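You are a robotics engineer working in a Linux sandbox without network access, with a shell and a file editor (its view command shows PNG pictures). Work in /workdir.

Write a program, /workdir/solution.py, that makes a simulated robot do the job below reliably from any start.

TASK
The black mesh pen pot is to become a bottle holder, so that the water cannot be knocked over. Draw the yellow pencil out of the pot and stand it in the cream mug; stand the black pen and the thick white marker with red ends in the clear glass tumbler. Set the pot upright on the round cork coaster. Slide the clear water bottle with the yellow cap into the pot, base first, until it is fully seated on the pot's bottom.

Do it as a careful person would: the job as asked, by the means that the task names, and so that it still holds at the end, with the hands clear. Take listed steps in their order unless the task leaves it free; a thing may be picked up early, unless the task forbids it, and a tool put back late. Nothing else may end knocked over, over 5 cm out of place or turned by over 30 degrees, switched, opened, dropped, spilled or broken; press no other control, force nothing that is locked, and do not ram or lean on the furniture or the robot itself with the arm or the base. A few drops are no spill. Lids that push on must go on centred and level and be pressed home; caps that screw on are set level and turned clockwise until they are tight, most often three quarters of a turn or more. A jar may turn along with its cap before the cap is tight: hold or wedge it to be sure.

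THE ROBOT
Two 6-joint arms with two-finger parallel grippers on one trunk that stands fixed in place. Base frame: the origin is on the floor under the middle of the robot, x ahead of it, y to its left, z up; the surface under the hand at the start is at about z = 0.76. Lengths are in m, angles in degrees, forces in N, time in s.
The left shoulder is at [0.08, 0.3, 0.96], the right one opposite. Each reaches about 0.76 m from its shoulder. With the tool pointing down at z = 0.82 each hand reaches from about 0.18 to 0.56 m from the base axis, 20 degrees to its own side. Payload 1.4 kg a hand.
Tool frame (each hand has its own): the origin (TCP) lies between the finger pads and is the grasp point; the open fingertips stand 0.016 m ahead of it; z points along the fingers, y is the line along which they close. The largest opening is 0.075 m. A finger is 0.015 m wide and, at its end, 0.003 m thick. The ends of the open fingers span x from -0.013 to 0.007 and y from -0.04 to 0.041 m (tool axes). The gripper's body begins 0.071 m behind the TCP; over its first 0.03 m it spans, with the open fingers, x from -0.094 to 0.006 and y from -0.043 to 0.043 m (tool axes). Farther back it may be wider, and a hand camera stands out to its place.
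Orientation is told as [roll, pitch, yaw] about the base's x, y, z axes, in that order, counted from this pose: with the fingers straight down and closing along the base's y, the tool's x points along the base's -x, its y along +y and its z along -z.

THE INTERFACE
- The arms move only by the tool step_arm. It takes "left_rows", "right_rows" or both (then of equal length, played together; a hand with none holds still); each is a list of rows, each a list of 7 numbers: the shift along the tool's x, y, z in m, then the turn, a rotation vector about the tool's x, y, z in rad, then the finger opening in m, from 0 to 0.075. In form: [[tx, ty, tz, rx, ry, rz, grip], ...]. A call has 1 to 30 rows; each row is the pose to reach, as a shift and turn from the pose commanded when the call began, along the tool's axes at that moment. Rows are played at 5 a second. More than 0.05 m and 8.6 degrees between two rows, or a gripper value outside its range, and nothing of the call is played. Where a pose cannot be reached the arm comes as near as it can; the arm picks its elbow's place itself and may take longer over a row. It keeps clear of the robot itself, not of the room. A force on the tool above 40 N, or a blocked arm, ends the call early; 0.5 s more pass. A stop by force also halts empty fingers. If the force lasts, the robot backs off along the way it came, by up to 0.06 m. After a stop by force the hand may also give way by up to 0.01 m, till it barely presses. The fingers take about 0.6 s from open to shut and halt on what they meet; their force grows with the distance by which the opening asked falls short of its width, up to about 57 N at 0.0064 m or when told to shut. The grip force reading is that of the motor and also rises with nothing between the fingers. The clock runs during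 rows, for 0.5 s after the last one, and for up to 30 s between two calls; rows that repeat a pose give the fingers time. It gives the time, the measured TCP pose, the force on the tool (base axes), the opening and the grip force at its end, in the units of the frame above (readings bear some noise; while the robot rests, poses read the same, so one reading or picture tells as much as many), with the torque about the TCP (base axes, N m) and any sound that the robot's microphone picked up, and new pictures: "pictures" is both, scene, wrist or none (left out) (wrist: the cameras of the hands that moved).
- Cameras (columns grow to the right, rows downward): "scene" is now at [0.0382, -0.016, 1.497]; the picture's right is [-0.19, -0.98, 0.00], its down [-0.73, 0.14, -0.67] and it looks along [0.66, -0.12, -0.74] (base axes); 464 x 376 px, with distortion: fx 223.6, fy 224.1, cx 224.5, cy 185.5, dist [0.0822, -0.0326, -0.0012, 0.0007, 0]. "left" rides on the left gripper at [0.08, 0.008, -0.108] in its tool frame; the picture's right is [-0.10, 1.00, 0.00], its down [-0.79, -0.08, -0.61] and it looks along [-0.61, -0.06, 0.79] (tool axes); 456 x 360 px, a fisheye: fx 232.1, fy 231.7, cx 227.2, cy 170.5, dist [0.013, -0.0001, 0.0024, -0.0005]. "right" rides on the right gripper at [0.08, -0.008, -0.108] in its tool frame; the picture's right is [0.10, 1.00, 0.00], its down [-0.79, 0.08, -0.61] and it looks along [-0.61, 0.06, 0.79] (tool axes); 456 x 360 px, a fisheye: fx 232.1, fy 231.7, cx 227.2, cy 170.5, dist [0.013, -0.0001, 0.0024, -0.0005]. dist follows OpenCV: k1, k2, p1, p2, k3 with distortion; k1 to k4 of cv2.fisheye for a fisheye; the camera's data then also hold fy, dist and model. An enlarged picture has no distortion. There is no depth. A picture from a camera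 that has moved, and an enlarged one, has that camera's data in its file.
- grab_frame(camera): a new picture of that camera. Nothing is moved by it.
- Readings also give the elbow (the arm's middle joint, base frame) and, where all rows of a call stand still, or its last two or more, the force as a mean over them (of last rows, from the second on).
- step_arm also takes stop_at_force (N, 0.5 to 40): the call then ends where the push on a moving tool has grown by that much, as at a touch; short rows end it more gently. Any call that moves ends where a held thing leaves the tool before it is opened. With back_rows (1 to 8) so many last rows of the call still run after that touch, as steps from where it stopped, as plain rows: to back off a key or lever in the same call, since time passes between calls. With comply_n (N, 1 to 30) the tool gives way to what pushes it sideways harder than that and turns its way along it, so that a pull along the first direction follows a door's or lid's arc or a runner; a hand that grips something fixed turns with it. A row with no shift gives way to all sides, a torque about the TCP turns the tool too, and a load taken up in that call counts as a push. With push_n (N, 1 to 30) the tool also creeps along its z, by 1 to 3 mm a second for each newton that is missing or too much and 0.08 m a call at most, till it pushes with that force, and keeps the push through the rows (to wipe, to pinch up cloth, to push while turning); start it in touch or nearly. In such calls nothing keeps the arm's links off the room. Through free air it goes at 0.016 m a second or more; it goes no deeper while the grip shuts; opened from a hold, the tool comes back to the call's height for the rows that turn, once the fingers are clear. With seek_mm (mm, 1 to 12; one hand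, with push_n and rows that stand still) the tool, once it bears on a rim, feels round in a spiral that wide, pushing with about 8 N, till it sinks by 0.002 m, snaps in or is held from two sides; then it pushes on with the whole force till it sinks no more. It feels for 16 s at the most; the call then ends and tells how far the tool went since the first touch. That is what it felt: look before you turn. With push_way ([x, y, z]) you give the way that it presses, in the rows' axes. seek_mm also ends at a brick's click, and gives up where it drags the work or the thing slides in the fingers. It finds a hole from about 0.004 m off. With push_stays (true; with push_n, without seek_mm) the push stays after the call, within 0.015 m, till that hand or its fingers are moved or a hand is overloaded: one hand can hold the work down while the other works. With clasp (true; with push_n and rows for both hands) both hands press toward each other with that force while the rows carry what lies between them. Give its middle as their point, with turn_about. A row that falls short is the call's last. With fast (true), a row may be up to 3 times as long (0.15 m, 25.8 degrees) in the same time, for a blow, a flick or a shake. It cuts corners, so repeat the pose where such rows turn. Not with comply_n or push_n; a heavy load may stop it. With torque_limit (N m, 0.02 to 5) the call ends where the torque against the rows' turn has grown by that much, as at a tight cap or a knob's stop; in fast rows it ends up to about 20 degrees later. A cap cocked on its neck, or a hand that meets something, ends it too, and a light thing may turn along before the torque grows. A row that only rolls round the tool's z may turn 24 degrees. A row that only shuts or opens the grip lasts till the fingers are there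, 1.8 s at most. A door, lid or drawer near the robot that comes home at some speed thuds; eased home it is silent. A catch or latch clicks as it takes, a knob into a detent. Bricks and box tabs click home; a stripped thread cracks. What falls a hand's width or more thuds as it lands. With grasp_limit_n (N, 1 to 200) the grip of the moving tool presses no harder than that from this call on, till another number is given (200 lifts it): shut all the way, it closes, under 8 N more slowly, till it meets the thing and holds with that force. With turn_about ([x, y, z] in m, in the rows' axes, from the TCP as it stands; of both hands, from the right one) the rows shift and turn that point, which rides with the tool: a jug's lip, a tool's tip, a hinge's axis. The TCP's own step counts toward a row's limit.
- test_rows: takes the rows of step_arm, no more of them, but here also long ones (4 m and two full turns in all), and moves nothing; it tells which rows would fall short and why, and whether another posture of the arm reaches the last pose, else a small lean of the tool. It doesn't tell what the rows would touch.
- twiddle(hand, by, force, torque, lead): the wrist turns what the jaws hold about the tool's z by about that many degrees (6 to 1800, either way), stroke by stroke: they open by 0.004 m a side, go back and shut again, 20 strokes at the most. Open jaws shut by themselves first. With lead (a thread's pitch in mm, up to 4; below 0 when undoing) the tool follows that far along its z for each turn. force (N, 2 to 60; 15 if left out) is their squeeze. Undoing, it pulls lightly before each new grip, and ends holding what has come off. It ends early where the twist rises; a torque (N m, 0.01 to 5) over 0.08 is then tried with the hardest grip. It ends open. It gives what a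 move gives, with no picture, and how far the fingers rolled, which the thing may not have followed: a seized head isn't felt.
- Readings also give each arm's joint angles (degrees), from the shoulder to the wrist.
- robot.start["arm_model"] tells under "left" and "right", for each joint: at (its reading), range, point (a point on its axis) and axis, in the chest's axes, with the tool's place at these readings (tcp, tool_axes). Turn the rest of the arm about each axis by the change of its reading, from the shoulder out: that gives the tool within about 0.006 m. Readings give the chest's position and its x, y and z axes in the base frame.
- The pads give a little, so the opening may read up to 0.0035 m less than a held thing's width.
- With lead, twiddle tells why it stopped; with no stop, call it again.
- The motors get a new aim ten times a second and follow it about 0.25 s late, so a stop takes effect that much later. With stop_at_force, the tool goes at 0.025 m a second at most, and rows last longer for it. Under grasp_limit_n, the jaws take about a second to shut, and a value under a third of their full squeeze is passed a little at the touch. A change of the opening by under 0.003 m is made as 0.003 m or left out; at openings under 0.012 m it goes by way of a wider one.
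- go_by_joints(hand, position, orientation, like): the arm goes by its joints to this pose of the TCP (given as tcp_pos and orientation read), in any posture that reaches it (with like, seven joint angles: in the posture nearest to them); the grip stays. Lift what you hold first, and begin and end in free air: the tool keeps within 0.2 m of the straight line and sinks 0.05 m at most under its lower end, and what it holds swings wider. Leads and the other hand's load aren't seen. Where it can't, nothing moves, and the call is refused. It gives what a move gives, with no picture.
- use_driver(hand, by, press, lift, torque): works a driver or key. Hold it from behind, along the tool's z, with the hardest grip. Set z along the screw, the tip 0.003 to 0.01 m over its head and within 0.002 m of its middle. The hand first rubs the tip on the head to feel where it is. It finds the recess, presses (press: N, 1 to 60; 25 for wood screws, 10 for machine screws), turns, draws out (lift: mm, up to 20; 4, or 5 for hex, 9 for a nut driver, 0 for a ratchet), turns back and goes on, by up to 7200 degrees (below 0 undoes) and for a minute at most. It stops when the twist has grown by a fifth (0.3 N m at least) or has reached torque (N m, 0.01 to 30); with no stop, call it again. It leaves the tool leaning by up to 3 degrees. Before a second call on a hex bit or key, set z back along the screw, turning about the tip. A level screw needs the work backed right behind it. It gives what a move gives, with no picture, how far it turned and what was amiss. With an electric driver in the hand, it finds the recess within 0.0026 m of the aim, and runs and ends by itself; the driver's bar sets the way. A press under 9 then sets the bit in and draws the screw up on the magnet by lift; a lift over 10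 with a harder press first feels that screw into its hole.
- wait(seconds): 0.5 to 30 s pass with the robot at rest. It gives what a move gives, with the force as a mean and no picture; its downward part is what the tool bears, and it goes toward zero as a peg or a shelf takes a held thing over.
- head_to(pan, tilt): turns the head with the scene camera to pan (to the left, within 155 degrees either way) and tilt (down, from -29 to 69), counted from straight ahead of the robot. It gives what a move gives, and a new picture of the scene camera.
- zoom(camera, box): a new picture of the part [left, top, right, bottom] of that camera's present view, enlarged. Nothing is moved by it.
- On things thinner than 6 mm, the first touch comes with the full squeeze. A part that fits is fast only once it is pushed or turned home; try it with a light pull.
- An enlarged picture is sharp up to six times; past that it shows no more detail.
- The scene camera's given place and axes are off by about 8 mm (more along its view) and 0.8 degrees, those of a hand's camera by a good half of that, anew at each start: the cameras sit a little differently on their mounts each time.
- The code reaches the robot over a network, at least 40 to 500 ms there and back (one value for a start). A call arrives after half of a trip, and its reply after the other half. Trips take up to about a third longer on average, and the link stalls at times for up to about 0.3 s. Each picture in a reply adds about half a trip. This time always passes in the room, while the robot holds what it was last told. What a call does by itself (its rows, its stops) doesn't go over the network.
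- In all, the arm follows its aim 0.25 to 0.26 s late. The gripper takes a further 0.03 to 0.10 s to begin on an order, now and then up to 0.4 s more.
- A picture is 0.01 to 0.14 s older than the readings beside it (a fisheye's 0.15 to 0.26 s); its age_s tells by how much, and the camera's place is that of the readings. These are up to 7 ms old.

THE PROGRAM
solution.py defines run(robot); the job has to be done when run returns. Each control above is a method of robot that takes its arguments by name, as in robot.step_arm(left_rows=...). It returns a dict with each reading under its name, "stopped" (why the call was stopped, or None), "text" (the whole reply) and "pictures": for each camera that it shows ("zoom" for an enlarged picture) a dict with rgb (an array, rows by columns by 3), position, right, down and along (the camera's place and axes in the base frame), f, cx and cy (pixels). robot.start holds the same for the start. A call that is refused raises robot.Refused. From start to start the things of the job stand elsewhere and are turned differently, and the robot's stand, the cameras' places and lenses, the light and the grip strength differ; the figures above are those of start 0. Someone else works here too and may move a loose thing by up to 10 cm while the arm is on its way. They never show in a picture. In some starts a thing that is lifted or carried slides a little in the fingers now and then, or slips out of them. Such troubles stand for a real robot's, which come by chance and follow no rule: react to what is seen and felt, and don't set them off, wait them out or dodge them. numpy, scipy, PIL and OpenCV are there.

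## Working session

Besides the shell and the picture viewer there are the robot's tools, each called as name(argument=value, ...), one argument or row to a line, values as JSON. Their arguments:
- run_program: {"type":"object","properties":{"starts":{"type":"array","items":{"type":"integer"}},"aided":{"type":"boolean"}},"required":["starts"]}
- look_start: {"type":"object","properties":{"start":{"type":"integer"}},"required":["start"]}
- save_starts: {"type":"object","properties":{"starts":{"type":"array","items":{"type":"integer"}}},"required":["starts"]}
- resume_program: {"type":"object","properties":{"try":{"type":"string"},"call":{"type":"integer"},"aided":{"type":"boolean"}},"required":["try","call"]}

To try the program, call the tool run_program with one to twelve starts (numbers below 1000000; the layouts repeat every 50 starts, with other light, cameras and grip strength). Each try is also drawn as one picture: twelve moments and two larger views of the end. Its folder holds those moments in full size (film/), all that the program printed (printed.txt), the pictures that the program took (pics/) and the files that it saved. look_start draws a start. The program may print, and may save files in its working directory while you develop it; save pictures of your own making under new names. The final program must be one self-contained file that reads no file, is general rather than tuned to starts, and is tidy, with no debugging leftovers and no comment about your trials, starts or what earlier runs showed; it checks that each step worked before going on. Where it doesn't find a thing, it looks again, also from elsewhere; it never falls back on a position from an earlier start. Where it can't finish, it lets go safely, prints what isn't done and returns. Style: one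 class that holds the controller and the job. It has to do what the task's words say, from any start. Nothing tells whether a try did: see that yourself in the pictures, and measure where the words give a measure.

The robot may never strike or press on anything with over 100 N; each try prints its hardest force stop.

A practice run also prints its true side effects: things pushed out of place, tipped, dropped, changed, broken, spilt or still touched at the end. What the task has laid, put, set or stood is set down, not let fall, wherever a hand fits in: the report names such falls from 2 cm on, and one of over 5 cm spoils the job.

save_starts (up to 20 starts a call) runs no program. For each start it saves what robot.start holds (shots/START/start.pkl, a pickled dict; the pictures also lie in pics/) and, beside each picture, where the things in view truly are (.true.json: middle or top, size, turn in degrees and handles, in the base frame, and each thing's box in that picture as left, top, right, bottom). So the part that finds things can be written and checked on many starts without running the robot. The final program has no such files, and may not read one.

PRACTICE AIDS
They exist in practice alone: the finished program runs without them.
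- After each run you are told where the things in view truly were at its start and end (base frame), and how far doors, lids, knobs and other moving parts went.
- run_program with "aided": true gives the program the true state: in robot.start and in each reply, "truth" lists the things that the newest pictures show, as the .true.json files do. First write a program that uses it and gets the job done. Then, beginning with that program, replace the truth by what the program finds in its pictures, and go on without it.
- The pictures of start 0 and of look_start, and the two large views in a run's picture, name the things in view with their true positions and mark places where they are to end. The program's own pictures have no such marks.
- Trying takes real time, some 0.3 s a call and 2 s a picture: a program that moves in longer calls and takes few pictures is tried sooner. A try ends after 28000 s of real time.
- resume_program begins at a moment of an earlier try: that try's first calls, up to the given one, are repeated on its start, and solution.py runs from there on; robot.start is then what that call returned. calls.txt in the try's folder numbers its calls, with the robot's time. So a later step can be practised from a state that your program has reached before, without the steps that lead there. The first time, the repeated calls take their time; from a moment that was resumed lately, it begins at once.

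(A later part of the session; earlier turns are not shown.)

```bash
cd /workdir && ls && ls dev runs && cat build.sh && wc -l src/* && cat src/0_head.py src/a_geo.py
```

```text
build.sh
dev
mont.py
pics
runs
shots
solution.py
src
start0
view
dev:
D.pkl
ba_004_start0.pkl
ba_004_start1.pkl
brief.sh
cal.py
cam.py
core.py
ed.py
ex1.py
ex2.py
ex3.py
ex4.py
exbase.py
kin.py
looks.py
pens.pkl
penset.py
reach.py
reg.py
reg_004_start0.pkl
reg_004_start1.pkl
show.py
strip.py
t1.py
t10.py
t11.py
t12.py
t13.py
t14.py
t15.py
t16.py
t17.py
t18.py
t19.py
t2.py
t20.py
t21.py
t22.py
t3.py
t4.py
t5.py
t6.py
t7.py
t8.py
t9.py

runs:
003_start0
004_start0
004_start1
005_start0
006_start10
006_start13
006_start14
006_start17
006_start2
006_start3
006_start4
006_start5
006_start6
006_start7
006_start8
006_start9
007_start0
007_start1
007_start2
008_start1
009_start0
009_start1
009_start2
010_start1
011_start0
011_start1
011_start2
011_start3
012_start0
012_start2
013_start2
#!/bin/bash
cd /workdir
cat src/0_head.py src/a_geo.py src/b_cam.py src/c_find.py src/d_job.py > dev/core.py
if [ "$1" = final ]; then cp dev/core.py solution.py; else cat dev/core.py src/z_dev.py > solution.py; fi
python3 -c "import ast;ast.parse(open('solution.py').read())"; wc -l dev/core.py
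   37 src/0_head.py
  234 src/a_geo.py
  256 src/b_cam.py
  186 src/c_find.py
  613 src/d_job.py
   90 src/z_dev.py
 1416 total
from types import SimpleNamespace as Record

import cv2
import numpy as np
from scipy.spatial.transform import Rotation

TABLE = 0.76
UP = np.array([0.0, 0.0, 1.0])
SIDES = {'left': 1, 'right': -1}
OTHER = {'left': 'right', 'right': 'left'}
JOINTS = [0, 1, 3, 4, 5, 6]     # the readings that belong to joints that move
OPEN = 0.075

# Edges of a finger as its hand's camera sees them (tool frame, y counted from the finger's inner face).
FINGER_BACK = np.array([[7, 2.93, 14.5], [7, 4.9, 4], [7, 6.77, -8], [7, 10.93, -20], [7, 16.1, -32],
                        [7, 20.95, -44]]) / 1000
FINGER_SLANT = np.array([[-6, 0.32, 15], [-20, 0.88, 1], [-35, 2.14, -14], [-50, 3.32, -29]]) / 1000
FINGER_TIP = np.array([[7, 0.5, 14.6], [7, 2.5, 14.6]]) / 1000
# A finger in slices: z and thickness in mm, and spheres across it.
FINGER_SLICES = [(14.5, 3, 3), (9, 4, 4), (3, 5, 5), (-4, 6.5, 5), (-12, 8.5, 5), (-22, 12, 5), (-34, 17, 4),
                 (-48, 23, 4), (-58, 27, 3)]
PARTNER_MIDDLES = np.array([[-0.01, 0.0, -0.07], [-0.06, 0.0, -0.2]])    # of spheres that hold the other hand
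HAND_WEIGHT, HAND_MIDDLE = 8.0, np.array([[-0.04, 0.0, -0.11]])

# How far each joint trails its aim (rad): per N m of load, and by friction.
GIVE = 1 / np.array([80, 80, 80, 10, 10, 10])
DRAG = np.radians([0.14, 0.42, 0.28, 0.18, 0.15, 0.14])

# How far an arm's faults may go (m, rad), in the order of fault_effects: what only holds near one posture,
# joint offsets, give per N m, the shoulder's place and lean, the tool's twist, the links' lengths.
FAULT_SPREAD = np.r_[[0.0008] * 3, [0.002] * 3,
                     np.radians([0.3, 0.3, 0.6, 2.2, 1.5, 2.0]), np.radians([0, 0.1, 0.15, 1.2, 1.2, 1.2]),
                     [0.010, 0.004, 0.003], np.radians([0.5, 0.5, 0]), np.radians([0.3] * 3), [0.008] * 2]
SCENE_SPREAD = np.array([0.005] * 3 + [0.01] * 3)
# Poses of the left hand (x, y, z, azimuth, dip) that show its camera the table; the right hand mirrors them.
CALIBRATION_POSES = [(0.40, 0.32, 1.06, 0, 72), (0.42, 0.14, 1.08, -5, 45), (0.55, 0.26, 1.08, -25, 38),
                     (0.30, 0.36, 1.08, 5, 60)]


# ---------------------------------------------------------------- geometry

def norm(v):
    return np.linalg.norm(v, axis=-1)


def unit(v):
    return v / np.maximum(norm(v), 1e-12)[..., None]


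def turn(vector):
    return Rotation.from_rotvec(vector).as_matrix()


def turn_of(matrix):
    return Rotation.from_matrix(matrix).as_rotvec()


def swing(a, b):
    """The least turn that takes direction a to direction b."""
    cross = np.cross(a, b)
    return turn(unit(cross) * np.arctan2(norm(cross), (a * b).sum(-1))[..., None])


def tilt_of(direction):
    return np.degrees(np.arccos(np.clip(direction[..., 2], -1, 1)))


def heading(azimuth):
    a = np.radians(azimuth)
    return np.stack([np.cos(a), np.sin(a), np.zeros_like(a)], -1)


def azimuth_of(v):
    return np.degrees(np.arctan2(v[..., 1], v[..., 0]))


def aim(azimuth, dip):
    """Tool axes with the fingers along this azimuth, dipped below the level, closing level."""
    across = heading(np.asarray(azimuth, float) + 90)
    d = np.radians(dip)[..., None]
    along = heading(azimuth) * np.cos(d) - UP * np.sin(d)
    across, along = np.broadcast_arrays(across, along)
    return np.stack([np.cross(across, along), across, along], -1)


def pose(position, axes=np.eye(3)):
    position = np.asarray(position, float)
    result = np.zeros(np.broadcast_shapes(position.shape[:-1], axes.shape[:-2]) + (4, 4))
    result[..., :3, :3], result[..., :3, 3], result[..., 3, 3] = axes, position, 1
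    return result


def pos(frame):
    return frame[..., :3, 3]


def axes_of(frame):
    return frame[..., :3, :3]


def carry(frame, points):
    """Points given in a frame (or in each of many), in the frame above."""
    return points @ np.swapaxes(axes_of(frame), -1, -2) + pos(frame)[..., None, :]


def shifted(frame, shift):
    return pose(pos(frame) + shift, axes_of(frame))


def nudged(frame, step):
    """A frame shifted by step[:3] and turned about its own origin by step[3:]."""
    return pose(pos(frame) + step[..., :3], turn(step[..., 3:]) @ axes_of(frame))


def step_between(a, b):
    spin = turn_of(axes_of(b) @ np.swapaxes(axes_of(a), -1, -2))
    return np.concatenate([pos(b) - pos(a), spin], -1)


def glide(a, b, length, angle):
    """Poses on the straight way from a to b, at most so many m and degrees apart."""
    step = step_between(a, b)
    count = int(max(norm(step[:3]) / length, np.degrees(norm(step[3:])) / angle)) + 1
    return nudged(a, np.outer(np.arange(1, count + 1) / count, step))


def ease(a, b, pace):
    """Like glide, with a soft start and end."""
    count = int(1.3 * len(glide(a, b, pace, min(6, 250 * pace)))) + 1
    share = np.arange(1, count + 1) / count
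    return nudged(a, np.outer(share - 0.1 * np.sin(2 * np.pi * share), step_between(a, b)))


def grid(*ranges):
    return np.stack(np.meshgrid(*ranges, indexing='ij'), -1).reshape(-1, len(ranges))


def square(middle, half, step):
    """Spots in a level square round a point."""
    return middle[:2] + grid(*[np.arange(-half, half + step / 2, step)] * 2)


def best_of(score, samples, rounds=10, count=400):
    """The maximum of a rough function, by the cross-entropy method, and its value."""
    rng = np.random.default_rng(0)
    values = score(samples)
    for _ in range(rounds):
        order = np.argsort(-values)[:30]
        elite = samples[order]
        centres = elite[rng.integers(10, size=count)]
        fresh = centres + 0.8 * rng.standard_normal((count, 30)) @ (elite - elite.mean(0)) / 30 ** 0.5
        samples, values = np.vstack([elite, fresh]), np.r_[values[order], score(fresh)]
    return samples[values.argmax()], values.max()


# ---------------------------------------------------------------- kinematics

def make_chain(model, chest):
    return Record(rest=np.radians(model['at'])[JOINTS], limits=np.radians(model['range'])[JOINTS],
                  points=np.array(model['point'])[JOINTS] + chest,
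                  axes=unit(np.array(model['axis'])[JOINTS]),
                  tool=pose(np.add(model['tcp'], chest),
                            Rotation.from_matrix(np.transpose(model['tool_axes'])).as_matrix()))


def forward(chain, joints):
    """The tool's pose, and a point and the direction of each joint's axis."""
    frame, points, axes = np.eye(4), [], []
    for i, (point, axis) in enumerate(zip(chain.points, chain.axes)):
        spin = turn((joints[..., i, None] - chain.rest[i]) * axis)
        frame = frame @ pose(point - spin @ point, spin)
        points.append(axes_of(frame) @ point + pos(frame))
        axes.append(axes_of(frame) @ axis)
    return frame @ chain.tool, np.stack(points, -2), np.stack(axes, -2)


def inverse(chain, tools, start=None):
    """Joint angles for many tool poses, and by how much each is missed (m)."""
    joints = np.tile(chain.rest, (len(tools), 1)) if start is None else start.copy()
    if start is None:
        joints[:, 0] = np.radians(azimuth_of(pos(tools) - 0.15 * axes_of(tools)[..., 2] - chain.points[0]))
    miss = np.ones(len(tools))
    for _ in range(16):
        busy = np.flatnonzero(miss > 1e-4)
        if not len(busy):
            break
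        reached, points, axes = forward(chain, joints[busy])
        error = step_between(reached, tools[busy]) * [1, 1, 1, 0.2, 0.2, 0.2]
        effect = np.concatenate([np.cross(axes, pos(reached)[:, None] - points), 0.2 * axes], -1)
        step = np.linalg.solve(effect @ effect.transpose(0, 2, 1) + 1e-4 * np.eye(6),
                               effect @ error[..., None])[..., 0]
        step *= np.minimum(1, 0.5 / np.maximum(np.abs(step).max(1, keepdims=True), 1e-9))
        joints[busy] = np.clip(joints[busy] + step, *(chain.limits + [0.04, -0.04]).T)
        miss[busy] = norm(error)
    return joints, miss


def trailing(chain, joints, load, drag):
    """The step by which the command has to lead the tool, for a load (N) and the joints' ways (-1 to 1)."""
    tool, points, axes = forward(chain, joints)
    torque = load * (axes * np.cross(pos(tool)[..., None, :] - points, UP)).sum(-1)
    return step_between(tool, forward(chain, joints + GIVE * torque + DRAG * drag)[0])


def fault_effects(chain, joints, load):
    """How each fault of an arm (see FAULT_SPREAD) shifts and turns the true tool away from its reading."""
    tool, points, axes = forward(chain, joints)
    tcp = pos(tool)[..., None, :]
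    world = np.broadcast_to(np.eye(3), axes_of(tool).shape)

    def about(axis, point):
        return np.concatenate([np.cross(axis, tcp - point), axis], -1)

    def along(shift):
        return np.concatenate([shift, np.zeros_like(shift)], -1)
    moment = HAND_WEIGHT * (carry(tool, HAND_MIDDLE) - points) + load * (tcp - points)
    torque = (axes * np.cross(UP, moment)).sum(-1, keepdims=True)
    return np.concatenate([along(world), about(world, tcp),
                           about(axes, points), about(axes, points) * torque,
                           along(world), about(world, points[..., :1, :]),
                           about(np.swapaxes(axes_of(tool), -1, -2), tcp),
                           along(np.diff(points[..., 1:4, :], axis=-2))], -2)


# ---------------------------------------------------------------- shapes

def hand_parts(opening):
    """The gripper's convex parts, each as spheres (x, y, z, radius) in the tool frame."""
    finger = np.array([(x, opening * 500 + thick / 2, z, thick / 2) for z, thick, count in FINGER_SLICES
                       for x in np.linspace(7 - thick / 2, z - 21 + 0.7 * thick, count)])
    plate = [(x, y, -83, 12) for x in np.linspace(-5, -83, 5) for y in np.linspace(-1, 1, 5) * max(36, opening * 500 + 20)]
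    body = [(-44, 0, -120, 36), (-44, 0, -155, 36), (-44, 0, -190, 40), (-105, 0, -190, 44), (-44, 0, -240, 56)]
    camera = [(20, 0, -110, 12), (42, 0, -114, 12), (64, 0, -118, 12), (86, 6, -119, 22), (86, -6, -119, 22)]
    return [np.array(part) / 1000 for part in (finger, finger * [1, -1, 1, 1], plate, body, camera)]


def arm_parts(chain, joints, tools, opening):
    """The parts of gripper and arm as spheres in the base frame."""
    def spheres(centres, radii):
        return np.concatenate([centres, np.broadcast_to(radii, centres.shape[:-1] + (1,))], -1)
    points = forward(chain, joints)[1]
    return ([spheres(carry(tools, part[:, :3]), part[:, 3:]) for part in hand_parts(opening)]
            + [spheres(np.linspace(points[..., i, :], points[..., i + 1, :], 6, axis=-2), 0.05) for i in (1, 2)])


def thing_spheres(kind):
    """Spheres that outline a thing in its own frame."""
    spheres = []
    for low, high, radius, half in kind.tubes:
        size = min(half, 6)
        around = [0] if radius + half < 10 else range(0, 360, 30)
        for height, angle in grid(np.linspace(low + size, high - size, int((high - low) / 14) + 2), around):
            spheres.append((*((radius + half - size) * heading(angle) * (len(around) > 1) + height * UP),
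                            size if len(around) > 1 else half))
    return np.array(spheres) / 1000


def thing_gap(kind, frame, spheres):
    """The least distance from sets of spheres to a thing."""
    local = (spheres[..., :3] - pos(frame)) @ axes_of(frame)
    out, height, gap = np.hypot(local[..., 0], local[..., 1]), local[..., 2], np.inf
    for low, high, radius, half in np.array(kind.tubes) / 1000:
        radial, axial = np.abs(out - radius) - half, np.maximum(low - height, height - high)
        outside = np.hypot(np.maximum(radial, 0), np.maximum(axial, 0))
        gap = np.minimum(gap, outside + np.minimum(np.maximum(radial, axial), 0) - spheres[..., 3])
    return gap.min(-1)


def upright(foot, axis=UP):
    """The frame of a round thing."""
    return pose(foot, swing(UP, np.asarray(axis)))
```

```bash
cd /workdir && cat src/b_cam.py src/c_find.py
```

```text
# ---------------------------------------------------------------- cameras

def make_view(picture):
    axes = np.transpose([picture['right'], picture['down'], picture['along']])
    return Record(rgb=picture['rgb'], model=picture.get('model'), dist=picture.get('dist'),
                  pose=pose(picture['position'], Rotation.from_matrix(axes).as_matrix()),
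                  focal=np.array([picture['f'], picture.get('fy', picture['f'])]),
                  centre=np.array([picture['cx'], picture['cy']]), hidden=None, tones=None)


def fisheye_gain(view, angle):
    return np.polyval([*view.dist[::-1], 1], angle * angle)


def through_lens(view, points):
    """Pixels of points given in the camera's own axes (fisheye or enlarged picture)."""
    flat, depth = points[..., :2], points[..., 2:]
    if view.model == 'fisheye':
        radius = np.maximum(np.hypot(flat[..., :1], flat[..., 1:]), 1e-9)
        angle = np.arctan2(radius, depth)
        return flat * (angle * fisheye_gain(view, angle) / radius) * view.focal + view.centre
    return flat / np.maximum(depth, 1e-6) * view.focal + view.centre


def sight_lines(view, pixels):
    """Directions of pixels in the camera's own axes."""
    flat = (pixels - view.centre) / view.focal
    if view.model == 'fisheye':
        radius = np.maximum(norm(flat), 1e-9)[..., None]
        angle = radius / fisheye_gain(view, radius / fisheye_gain(view, radius))
        return np.concatenate([flat * np.sin(angle) / radius, np.cos(angle)], -1)
    return unit(np.concatenate([flat, np.ones_like(flat[..., :1])], -1))


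def project(view, points, camera=None):
    camera = view.pose if camera is None else camera
    return through_lens(view, (points - pos(camera)) @ axes_of(camera))


def on_table(camera, lines):
    """Where sight lines, in the camera's own axes, meet the table."""
    lines = lines @ axes_of(camera).T
    return pos(camera) + lines * (TABLE - pos(camera)[2]) / np.minimum(lines[..., 2:], -1e-6)


def pixel_grid(view, fineness=1):
    height, width = view.rgb.shape[:2]
    return (np.stack(np.meshgrid(np.arange(width * fineness), np.arange(height * fineness)), -1)
            - (fineness - 1) / 2) / fineness


def sample(image, pixels, outside=np.nan):
    """The image's values at any array of pixel positions."""
    flat = pixels.reshape(-1, 2).astype(np.float32)
    padded = np.pad(flat, ((0, -len(flat) % 512), (0, 0))).reshape(-1, 512, 2)
    values = cv2.remap(image, padded, None, cv2.INTER_LINEAR, borderValue=(outside,) * 4)
    return values.reshape(-1, *image.shape[2:])[:len(flat)].reshape(pixels.shape[:-1] + image.shape[2:])


def blur(image, sigma):
    return cv2.GaussianBlur(image, (0, 0), sigma)


def shrink(mask, size):
    return cv2.erode(mask.astype(np.uint8), np.ones((size, size), np.uint8)) > 0


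def log_colour(rgb):
    return np.log(rgb.astype(np.float32) + 6)


def mosaic(views, focal=760.0):
    """One picture out of several enlarged ones of the same camera."""
    low = np.min([-v.centre / v.focal for v in views], 0)
    high = np.max([(v.rgb.shape[1::-1] - v.centre - 1) / v.focal for v in views], 0)
    size = tuple(int(n) for n in (high - low) * focal)
    total, weight = np.zeros((*size[::-1], 3), np.float32), np.zeros(size[::-1], np.float32)
    for v in views:
        scale = focal / v.focal
        warp = np.c_[np.diag(scale), -low * focal - scale * v.centre]
        inset = [np.minimum(np.arange(n), np.arange(n)[::-1]) for n in v.rgb.shape[:2]]
        share = cv2.warpAffine(np.minimum(np.minimum.outer(*inset), 16).astype(np.float32) ** 2, warp, size)
        total += share[..., None] * cv2.warpAffine(v.rgb.astype(np.float32), warp, size, flags=cv2.INTER_CUBIC,
                                                   borderMode=cv2.BORDER_REPLICATE)
        weight += share
    rgb = np.clip(total / np.maximum(weight, 1e-6)[..., None], 0, 255).astype(np.uint8)
    return Record(**{**vars(views[0]), 'rgb': rgb, 'focal': np.full(2, focal), 'centre': -low * focal,
                     'hidden': weight <= 0})


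def fit_mount(views, nominal):
    """The hand camera's place in the tool frame, from the outline of the open fingers."""
    def dense(corners, count):
        return np.concatenate([np.linspace(a, b, count, endpoint=False) for a, b in zip(corners, corners[1:])])
    side = np.vstack([dense(FINGER_BACK, 8), dense(FINGER_SLANT, 10), dense(FINGER_TIP, 4)]) + [0, OPEN / 2, 0]
    outline = np.vstack([side, side * [1, -1, 1]])
    edges = 0
    for v in views:
        smooth = blur(v.rgb.astype(np.float32), 0.8)
        slope = cv2.Sobel(smooth, cv2.CV_32F, 1, 0) ** 2 + cv2.Sobel(smooth, cv2.CV_32F, 0, 1) ** 2
        edges = edges + np.log(np.sqrt(slope.sum(2)) + 8) / len(views)
    spread = np.array([0.003] * 3 + [0.006] * 3)

    def score(steps, image):
        pixels = through_lens(views[0], carry(np.linalg.inv(nudged(nominal, steps)), outline))
        return sample(image, pixels, 0).mean(1) - 0.003 * ((steps / spread) ** 2).sum(1)
    noise = np.random.default_rng(0).standard_normal((3000, 6)) * spread
    soft = blur(edges, 2.0)
    rough, _ = best_of(lambda steps: score(steps, soft), 1.5 * noise, 6)
    step, _ = best_of(lambda steps: score(steps, edges), rough + 0.3 * noise, 16)
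    return nudged(nominal, step)


# ---------------------------------------------------------------- finding a camera's place by the wood's grain

def wood_mask(rgb, likely):
    """The pixels with the colour that prevails among the brownish ones of a likely part."""
    tone = log_colour(blur(rgb, 1.0))
    warm, yellow, light = tone[..., 0] - tone[..., 1], tone[..., 1] - tone[..., 2], tone[..., 1]
    likely = likely & (warm + yellow > 0.2)
    if likely.sum() < 50:
        return np.zeros(light.shape, bool)
    usual = np.median(warm[likely])
    mask = ((np.abs(warm - usual) < 0.6 * usual) & (light > np.median(light[likely]) - 0.9) & (rgb.max(2) < 253)
            & (np.abs(yellow - np.median(yellow[likely]) - 0.8 * (warm - usual)) < 0.14))
    return shrink(cv2.morphologyEx(mask.astype(np.uint8), cv2.MORPH_CLOSE, np.ones((2, 2), np.uint8)), 3)


def grain(light, mask, fine, coarse):
    """The fine pattern within a mask, at even contrast."""
    mask = mask.astype(np.float32)

    def mean(image, sigma):
        return blur(image * mask, sigma) / (blur(mask, sigma) + 1e-3)
    detail = (mean(light, fine) - mean(light, coarse)) * mask
    return detail / np.sqrt(mean(detail * detail, 8) + 1e-4)


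def make_desk(view):
    """The table top as the scene camera sees it."""
    x, y, _ = np.moveaxis(on_table(view.pose, sight_lines(view, pixel_grid(view))), -1, 0)
    wood = wood_mask(view.rgb, (x > 0.45) & (x < 0.8) & (np.abs(y) < 0.4)) & (x > 0.3) & (x < 1.25)
    return Record(view=view, image=np.dstack([log_colour(view.rgb).mean(2), wood]).astype(np.float32), lines={})


def render_desk(desk, view):
    """The table top as this view should show it, and where that is known."""
    key = (*view.focal, *view.centre)
    if key not in desk.lines:
        desk.lines[key] = sight_lines(view, pixel_grid(view, 3)).astype(np.float32)
    scene, axes = desk.view, axes_of(view.pose)
    lens = np.vstack([np.c_[np.diag(scene.focal), scene.centre], UP])
    plane = np.outer(pos(view.pose) - pos(scene.pose), axes[2]) + (TABLE - pos(view.pose)[2]) * axes
    mapped = cv2.transform(desk.lines[key], np.vstack([lens @ axes_of(scene.pose).T @ plane, axes[2]]))
    valid = (mapped[..., 3:] < -0.12) & (mapped[..., 2:3] < 0)
    pixels = np.where(valid, mapped[..., :2] / np.minimum(mapped[..., 2:3], -1e-9), -9).astype(np.float32)
    image = cv2.resize(cv2.remap(desk.image, pixels, None, cv2.INTER_LINEAR), view.rgb.shape[1::-1],
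                       interpolation=cv2.INTER_AREA)
    return image[..., 0], image[..., 1] > 0.95


def slopes(function, size):
    """A function's value at zero and its derivatives there."""
    value = function(np.zeros(size))
    return value, np.stack([(function(step) - value) / 1e-5 for step in 1e-5 * np.eye(size)], -1)


def match_patches(desk, view, light, wood, reach):
    """Shifts the view's pose so that patches of grain match; gives how many agree."""
    expected, known = render_desk(desk, view)
    model, half = grain(expected, known, 1.0, 6), 14
    seen = np.pad(grain(light, wood, 1.0, 6), reach)
    spots, fits = [], []
    for y, x in grid(*(np.arange(half, n - half, 12) for n in model.shape)):
        patch = np.s_[y - half:y + half + 1, x - half:x + half + 1]
        if known[patch].mean() > 0.6 and wood[patch].mean() > 0.2:
            window = seen[y - half:y + half + 1 + 2 * reach, x - half:x + half + 1 + 2 * reach]
            fits.append(cv2.matchTemplate(window, model[patch], cv2.TM_CCORR) / (model[patch] ** 2).sum())
            spots.append((x, y))
    if len(spots) < 8:
        return 0
    fits, count = np.maximum(fits, 0.01), len(spots)
    points = on_table(view.pose, sight_lines(view, np.array(spots, float)))
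    _, effect = slopes(lambda step: project(view, points, nudged(view.pose, step)), 6)
    shifts = np.transpose(np.unravel_index(fits.reshape(count, -1).argmax(1), fits.shape[1:]))[:, ::-1] - reach
    odds, prior = fits.max((1, 2)).astype(float) ** 4, np.diag([0.01] * 3 + [0.06] * 3) ** 2
    triples = np.random.default_rng(0).choice(count, (1500, 3), p=odds / odds.sum())
    rows = effect[triples].reshape(-1, 6, 6)
    steps = np.linalg.solve(rows.transpose(0, 2, 1) @ rows + np.linalg.inv(prior),
                            rows.transpose(0, 2, 1) @ shifts[triples].reshape(-1, 6, 1))[..., 0]
    ends = np.rint(np.einsum('nij,hj->hni', effect, steps)).astype(int)
    index = np.clip(ends, -reach, reach) + reach
    support = fits[np.arange(count), index[..., 1], index[..., 0]] ** 2 * (np.abs(ends) <= reach).all(-1)
    step = steps[support.sum(1).argmax()]
    for tolerance in (4, 3, 2):
        agree = norm(effect @ step - shifts) < tolerance
        rows = effect[agree].reshape(-1, 6)
        step = np.linalg.solve(rows.T @ rows + np.linalg.inv(prior), rows.T @ shifts[agree].ravel())
    view.pose = nudged(view.pose, step)
    return agree.sum()


def match_cells(desk, view, light, wood, size=16):
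    """Points of the table, the pixels that show them and the weights of these, cell by cell."""
    expected, known = render_desk(desk, view)
    model, seen = grain(expected, known & wood, 1.1, 4), grain(light, known & wood, 0.9, 4)
    mask = shrink(known & wood, 3)
    rows, columns = np.array(mask.shape) // size

    def sums(image):
        cells = (image * mask)[:rows * size, :columns * size].reshape(rows, size, columns, size)
        return cells.sum((1, 3)).ravel()
    area = sums(1.0)
    good = (area > 80) & (sums(model * seen) > 0.6 * np.sqrt(sums(model ** 2) * sums(seen ** 2)))
    slope = np.gradient((model + seen) / 2)[::-1]
    stiffness = np.array([[sums(a * b)[good] for b in slope] for a in slope]).transpose(2, 0, 1) + 0.5 * np.eye(2)
    pull = np.transpose([sums(a * (model - seen))[good] for a in slope])
    middles = np.transpose([sums(a)[good] / area[good] for a in np.moveaxis(pixel_grid(view), -1, 0)])
    variance = 12 * np.maximum(sums((model - seen) ** 2)[good] / area[good], 0.15)
    spread = np.linalg.inv(stiffness) * variance[:, None, None] + 0.01 * np.eye(2)
    return (on_table(view.pose, sight_lines(view, middles)),
            middles + np.linalg.solve(stiffness, pull[..., None])[..., 0],
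            np.linalg.cholesky(np.linalg.inv(spread)).transpose(0, 2, 1))


def fit_pixels(predict, pixels, weights, spread):
    """The robust least-squares step that makes predicted pixels fit, and its new covariance."""
    step = np.zeros(len(spread))
    for _ in range(4):
        value, effect = slopes(lambda more: predict(step + more), len(step))
        error, effect = (weights @ (pixels - value)[..., None])[..., 0], weights @ effect
        trust = 1 / (1 + (error ** 2).sum(1) / max(6, 3 * np.median((error ** 2).sum(1))))
        information = np.einsum('n,nij,nik->jk', trust, effect, effect)
        after = np.linalg.solve(np.eye(len(step)) + spread @ information, spread)
        step = after @ (np.einsum('n,nij,ni->j', trust, effect, error) + information @ step)
    return step, (after + after.T) / 2


def register(desk, view, reach):
    """Corrects the view's pose. Gives the scene camera's sight lines with their pixels here, or None."""
    light, wood = log_colour(view.rgb).mean(2), wood_mask(view.rgb, render_desk(desk, view)[1])
    if view.hidden is not None:
        wood &= ~view.hidden
    for span in sorted({reach, 8}, reverse=True):
        if match_patches(desk, view, light, wood, span) < 6:
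            return None
    for _ in range(3):
        points, pixels, weights = match_cells(desk, view, light, wood)
        if len(points) < 10:
            return None
        step, _ = fit_pixels(lambda s: project(view, points, nudged(view.pose, s)), pixels, weights,
                             np.diag([0.01] * 3 + [0.06] * 3) ** 2)
        view.pose = nudged(view.pose, step)
    return (points - pos(desk.view.pose)) @ axes_of(desk.view.pose), pixels, weights


# ---------------------------------------------------------------- finding things

def tones(view):
    """How strongly each pixel shows each tone that the things are told by."""
    if view.tones is None:
        def channels(sigma):
            tone = log_colour(blur(view.rgb.astype(np.float32), sigma))
            return tone.mean(2), tone[..., 0] - tone[..., 1], tone[..., 1] - tone[..., 2]
        light, warm, yellow = channels(0.5)
        soft_light, soft_warm, soft_yellow = channels(1.2)
        view.tones = dict(dark=-light / 0.45, light=light / 0.3, cool=-warm / 0.15, pale=(light - 2 * warm) / 0.6,
                          cork=(soft_yellow - soft_warm + 0.25 * soft_light) / 0.2,
                          yellow=(yellow - np.abs(warm - 0.1) + 0.3 * light) / 0.6,
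                          red=(warm - 0.5 * np.abs(yellow)) / 0.45,
                          white=(light - np.abs(warm) - np.abs(yellow)) / 0.6,
                          pink=(warm - yellow + 0.6 * light) / 0.4,
                          black=-(light + np.abs(warm) + np.abs(yellow)) / 0.6)
    return view.tones


def probes(tone, heights, angles, inside, outside, also=None, rise=0, weight=1.0):
    """Spots on a round thing that show more of a tone than one or two spots beside them.

    In mm and degrees, in a frame at the thing's foot with z along its axis and x towards the camera.
    """
    height, angle = grid(np.atleast_1d(heights), np.atleast_1d(angles)).T
    spots = [radius * heading(angle) + (height + lift)[:, None] * UP
             for radius, lift in ((inside, 0), (outside, rise), (outside if also is None else also, rise))]
    return Record(tone=tone, spots=np.stack(spots, 1).astype(np.float32) / 1000, weight=weight / len(height))


def evidence(looks, view, feet, axes):
    """For each guess of a thing's foot and axis: how well the view bears it out, and how much of it is in view."""
    if len(feet) > 4000:
        parts = [evidence(looks, view, feet[i:i + 4000], axes[i:i + 4000]) for i in range(0, len(feet), 4000)]
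        return np.concatenate(parts, 1)
    side = unit(np.cross(axes, pos(view.pose) - feet))
    frames = pose(feet, np.stack([np.cross(side, axes), side, axes], -1))
    in_camera = (np.linalg.inv(view.pose) @ frames).astype(np.float32)
    result = np.zeros((2, len(feet)))
    for look in looks:
        pixels = through_lens(view, carry(in_camera, look.spots.reshape(-1, 3)))
        value = sample(view.tones[look.tone], pixels).reshape(len(feet), -1, 3)
        contrast = np.maximum(np.tanh(value[..., 0] - np.maximum(value[..., 1], value[..., 2])), -0.4)
        result += look.weight * np.array([np.nansum(contrast, 1), np.isfinite(contrast).sum(1)])
    return result / sum(look.weight * len(look.spots) for look in looks)


def support(name, views, frames):
    """Evidence and share in view, summed over views."""
    return sum(evidence(KINDS[name].looks, view, pos(frames), axes_of(frames)[..., 2]) for view in views)


def best_fit(name, views, place, guesses, rounds, unseen=0.0):
    """The best borne-out frame of a thing, and its quality.

    place turns guesses into frames and a penalty for each; unseen is the evidence credited to hidden parts.
    """
    def score(some):
        frames, penalty = place(some)
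        found, seen = support(name, views, frames)
        return found - unseen * seen - penalty
    frames = place(best_of(score, guesses, rounds, 60 * guesses.shape[1])[0][None])[0]
    return Record(frame=frames[0], quality=quality(name, views, frames[0]))


def quality(name, views, frame):
    """How well a thing is seen at a place, as a multiple of what makes it sure. A pen takes two views."""
    each = sorted(found / max(seen, 0.6) for found, seen in (support(name, [view], frame[None])[:, 0] for view in views))
    return np.mean(each[-2 if name in PENS else -1:]) / KINDS[name].sure


def veiled(view, name, parts, distance):
    """A copy of a view for finding one thing, in which other things count as hiding what they cover."""
    copy = Record(**vars(view))
    hide(copy, parts, distance)
    copy.tones = {look.tone: np.where(copy.hidden, np.nan, tones(view)[look.tone]) for look in KINDS[name].looks}
    return copy


def hide(view, parts, distance):
    """Marks the pixels that convex sets of spheres cover, as far as these are nearer than distance."""
    mask = np.zeros(view.rgb.shape[:2], np.uint8) if view.hidden is None else view.hidden.astype(np.uint8)
    for part in parts:
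        local = (part[:, :3] - pos(view.pose)) @ axes_of(view.pose)
        near = (norm(local) < distance) & (local[:, 2] > part[:, 3] + 0.005) & (norm(local) > 0.05)
        if near.any():
            outline = local[near, None] + (part[near, 3, None, None] + 0.001) * heading(np.arange(0, 360, 30))
            pixels = np.clip(through_lens(view, outline), -9000, 9000).reshape(-1, 2).astype(np.int32)
            cv2.fillConvexPoly(mask, cv2.convexHull(pixels), 1)
    view.hidden = mask > 0


ROUND, NEAR, FAR, FLANKS = range(0, 360, 15), range(-75, 76, 15), range(105, 256, 15), (90, 270)

# What is known of each thing, in mm. tubes: its walls (from, to, radius, half the thickness); looks: see
# probes; sure: the evidence that counts as found; floor and bore: its inside; width: the opening on it.
KINDS = {
    'stand': Record(
        tubes=[(0, 15, 0, 65), (0, 300, 45, 12), (235, 305, 0, 70)], sure=0.45,
        looks=[probes('black', 10, ROUND, 60, 68), probes('black', 10, ROUND, 40, 75)]),
    'coaster': Record(
        tubes=[(0, 6, 0, 50)], sure=0.5, floor=6,
        looks=[probes('cork', 5, ROUND, 47.5, 52.5, weight=2), probes('cork', 5, ROUND, 44, 58)]),
    'mug': Record(
        tubes=[(0, 95, 37, 2), (15, 85, 58, 20)], sure=0.45, floor=10, bore=34,
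        looks=[probes('pale', 94.5, FAR, 37, 40), probes('light', 94.5, NEAR, 36.5, 33),
               probes('pale', range(15, 91, 15), FLANKS, 37, 41), probes('pale', 2, NEAR, 35, 41, weight=0.5)]),
    'pot': Record(
        tubes=[(0, 98, 38, 2)], sure=0.38, floor=3, bore=36, width=6, weight=1.3,
        looks=[probes('dark', 96, range(75, 286, 10), 38, 43, 33, weight=2), probes('dark', 2, NEAR, 38, 42),
               probes('dark', 2, NEAR, 25, 48), probes('dark', range(10, 86, 15), FLANKS, 36, 42)]),
    'bottle': Record(
        tubes=[(0, 135, 0, 32), (135, 165, 0, 27), (165, 216, 0, 18)], sure=0.45, width=62, weight=4.5,
        looks=[probes('yellow', range(197, 213, 5), FLANKS, 14, 18), probes('yellow', 215, FAR, 14, 18, weight=0.7),
               probes('yellow', 198, NEAR, 16, 16, rise=-7, weight=0.5),
               probes('cool', range(62, 103, 10), FLANKS, 30, 34.5),
               probes('pale', range(62, 103, 10), FLANKS, 30, 34.5, weight=0.5),
               probes('cool', (10, 22, 34, 46, 120), FLANKS, 27, 35, weight=0.5)]),
    'tumbler': Record(
        tubes=[(0, 92, 38, 2)], sure=0.13, floor=15, bore=35,
        looks=[probes('dark', 91, range(0, 360, 10), 38.5, 41, 36)]),
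    'pencil': Record(
        tubes=[(0, 172, 0, 4)], sure=0.25, width=8, weight=0.0,
        looks=[probes('yellow', range(30, 150, 9), FLANKS, 2, 6, -6, weight=4),
               probes('yellow', 145, 0, 2, 2, rise=8, weight=0.5), probes('pink', 167, FLANKS, 1.5, 6, weight=0.4),
               probes('pink', 169, 0, 0, 0, rise=9, weight=0.4)]),
    'marker': Record(
        tubes=[(0, 135, 0, 9.5)], sure=0.4, width=18, weight=0.0,
        looks=[probes('white', range(55, 124, 8), FLANKS, 6, 11, weight=2.5),
               probes('red', (10, 22, 34), FLANKS, 6.5, 12, -12), probes('red', 132, FLANKS, 6, 11, -11, weight=0.7),
               probes('red', 135, 180, 6, 11, weight=0.5), probes('red', 132, 0, 8, 8, rise=-9, weight=0.5),
               probes('red', 39, 0, 9, 9, rise=12, weight=0.3)]),
    'pen': Record(
        tubes=[(0, 142, 0, 5.5)], sure=0.35, width=11, weight=0.0,
        looks=[probes('black', range(20, 95, 9), FLANKS, 2.5, 7.5, -7.5, weight=2.5),
               probes('black', range(100, 132, 6), FLANKS, 2.5, 7.5, -7.5, weight=2.5),
               probes('black', 129, FLANKS, 3, 3, rise=8, weight=0.6),
               probes('black', (19, 23), FLANKS, 2, 2, rise=-10, weight=0.8)]),
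}
STANDING = ('stand', 'bottle', 'mug', 'pot', 'coaster', 'tumbler')
PENS = ('pencil', 'marker', 'pen')
HOLDERS = ('pot', 'mug', 'tumbler')
# The job's steps in their order: what is to go where.
STEPS = [{'pencil': 'mug'}, {'pen': 'tumbler', 'marker': 'tumbler'}, {'pot': 'coaster'}, {'bottle': 'pot'}]
GOALS = {name: holder for step in STEPS for name, holder in step.items()}


def length_of(name):
    return max(tube[1] for tube in KINDS[name].tubes) / 1000


def radius_of(name):
    return sum(KINDS[name].tubes[0][2:]) / 1000


def floor_of(name):
    return KINDS[name].floor / 1000


def fits_gap(name, gap):
    """Whether the fingers stand as far apart as they do on this thing."""
    return abs(1000 * gap - KINDS[name].width) < 4 + 0.07 * KINDS[name].width


def outline_of(name, frame):
    """Small spheres round both ends of a thing."""
    ring = radius_of(name) * heading(np.arange(0, 360, 30))
    return np.c_[carry(frame, np.vstack([ring, ring + length_of(name) * UP])), np.zeros(24)]


def grips_for(name):
    """Ways to hold a thing: the tool's pose in the thing's frame, and how little each is liked."""
    if name == 'pot':
        side, dip = grid((-1, 1), (25, 35, 45, 55, 65)).T
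        slope, depth = np.radians(dip), np.interp(dip, (25, 50), (0.015, 0.022))
        corner = np.c_[(depth / np.tan(slope) - 0.012 * np.sin(slope)) / 2, 0.037 * side, length_of(name) - depth]
        return pose(corner - aim(0, dip) @ [0.007, 0, 0.016], aim(0, dip)), ((dip - 50) / 20) ** 2
    if name == 'bottle':
        dip = np.array([8, 14, 20, 25])
        return pose([0.003, 0, 0.116], aim(0, dip)), ((dip - 22) / 4) ** 2
    dip, short = grid((12, 22, 32, 42, 52, 62), (0.003, 0.007)).T
    height = length_of(name) - {'pencil': 0.028, 'pen': 0.021, 'marker': 0.016}[name]
    return pose(height * UP - np.outer(short, heading(0)), aim(0, dip)), ((dip - 40) / 20) ** 2 + 200 * short
```

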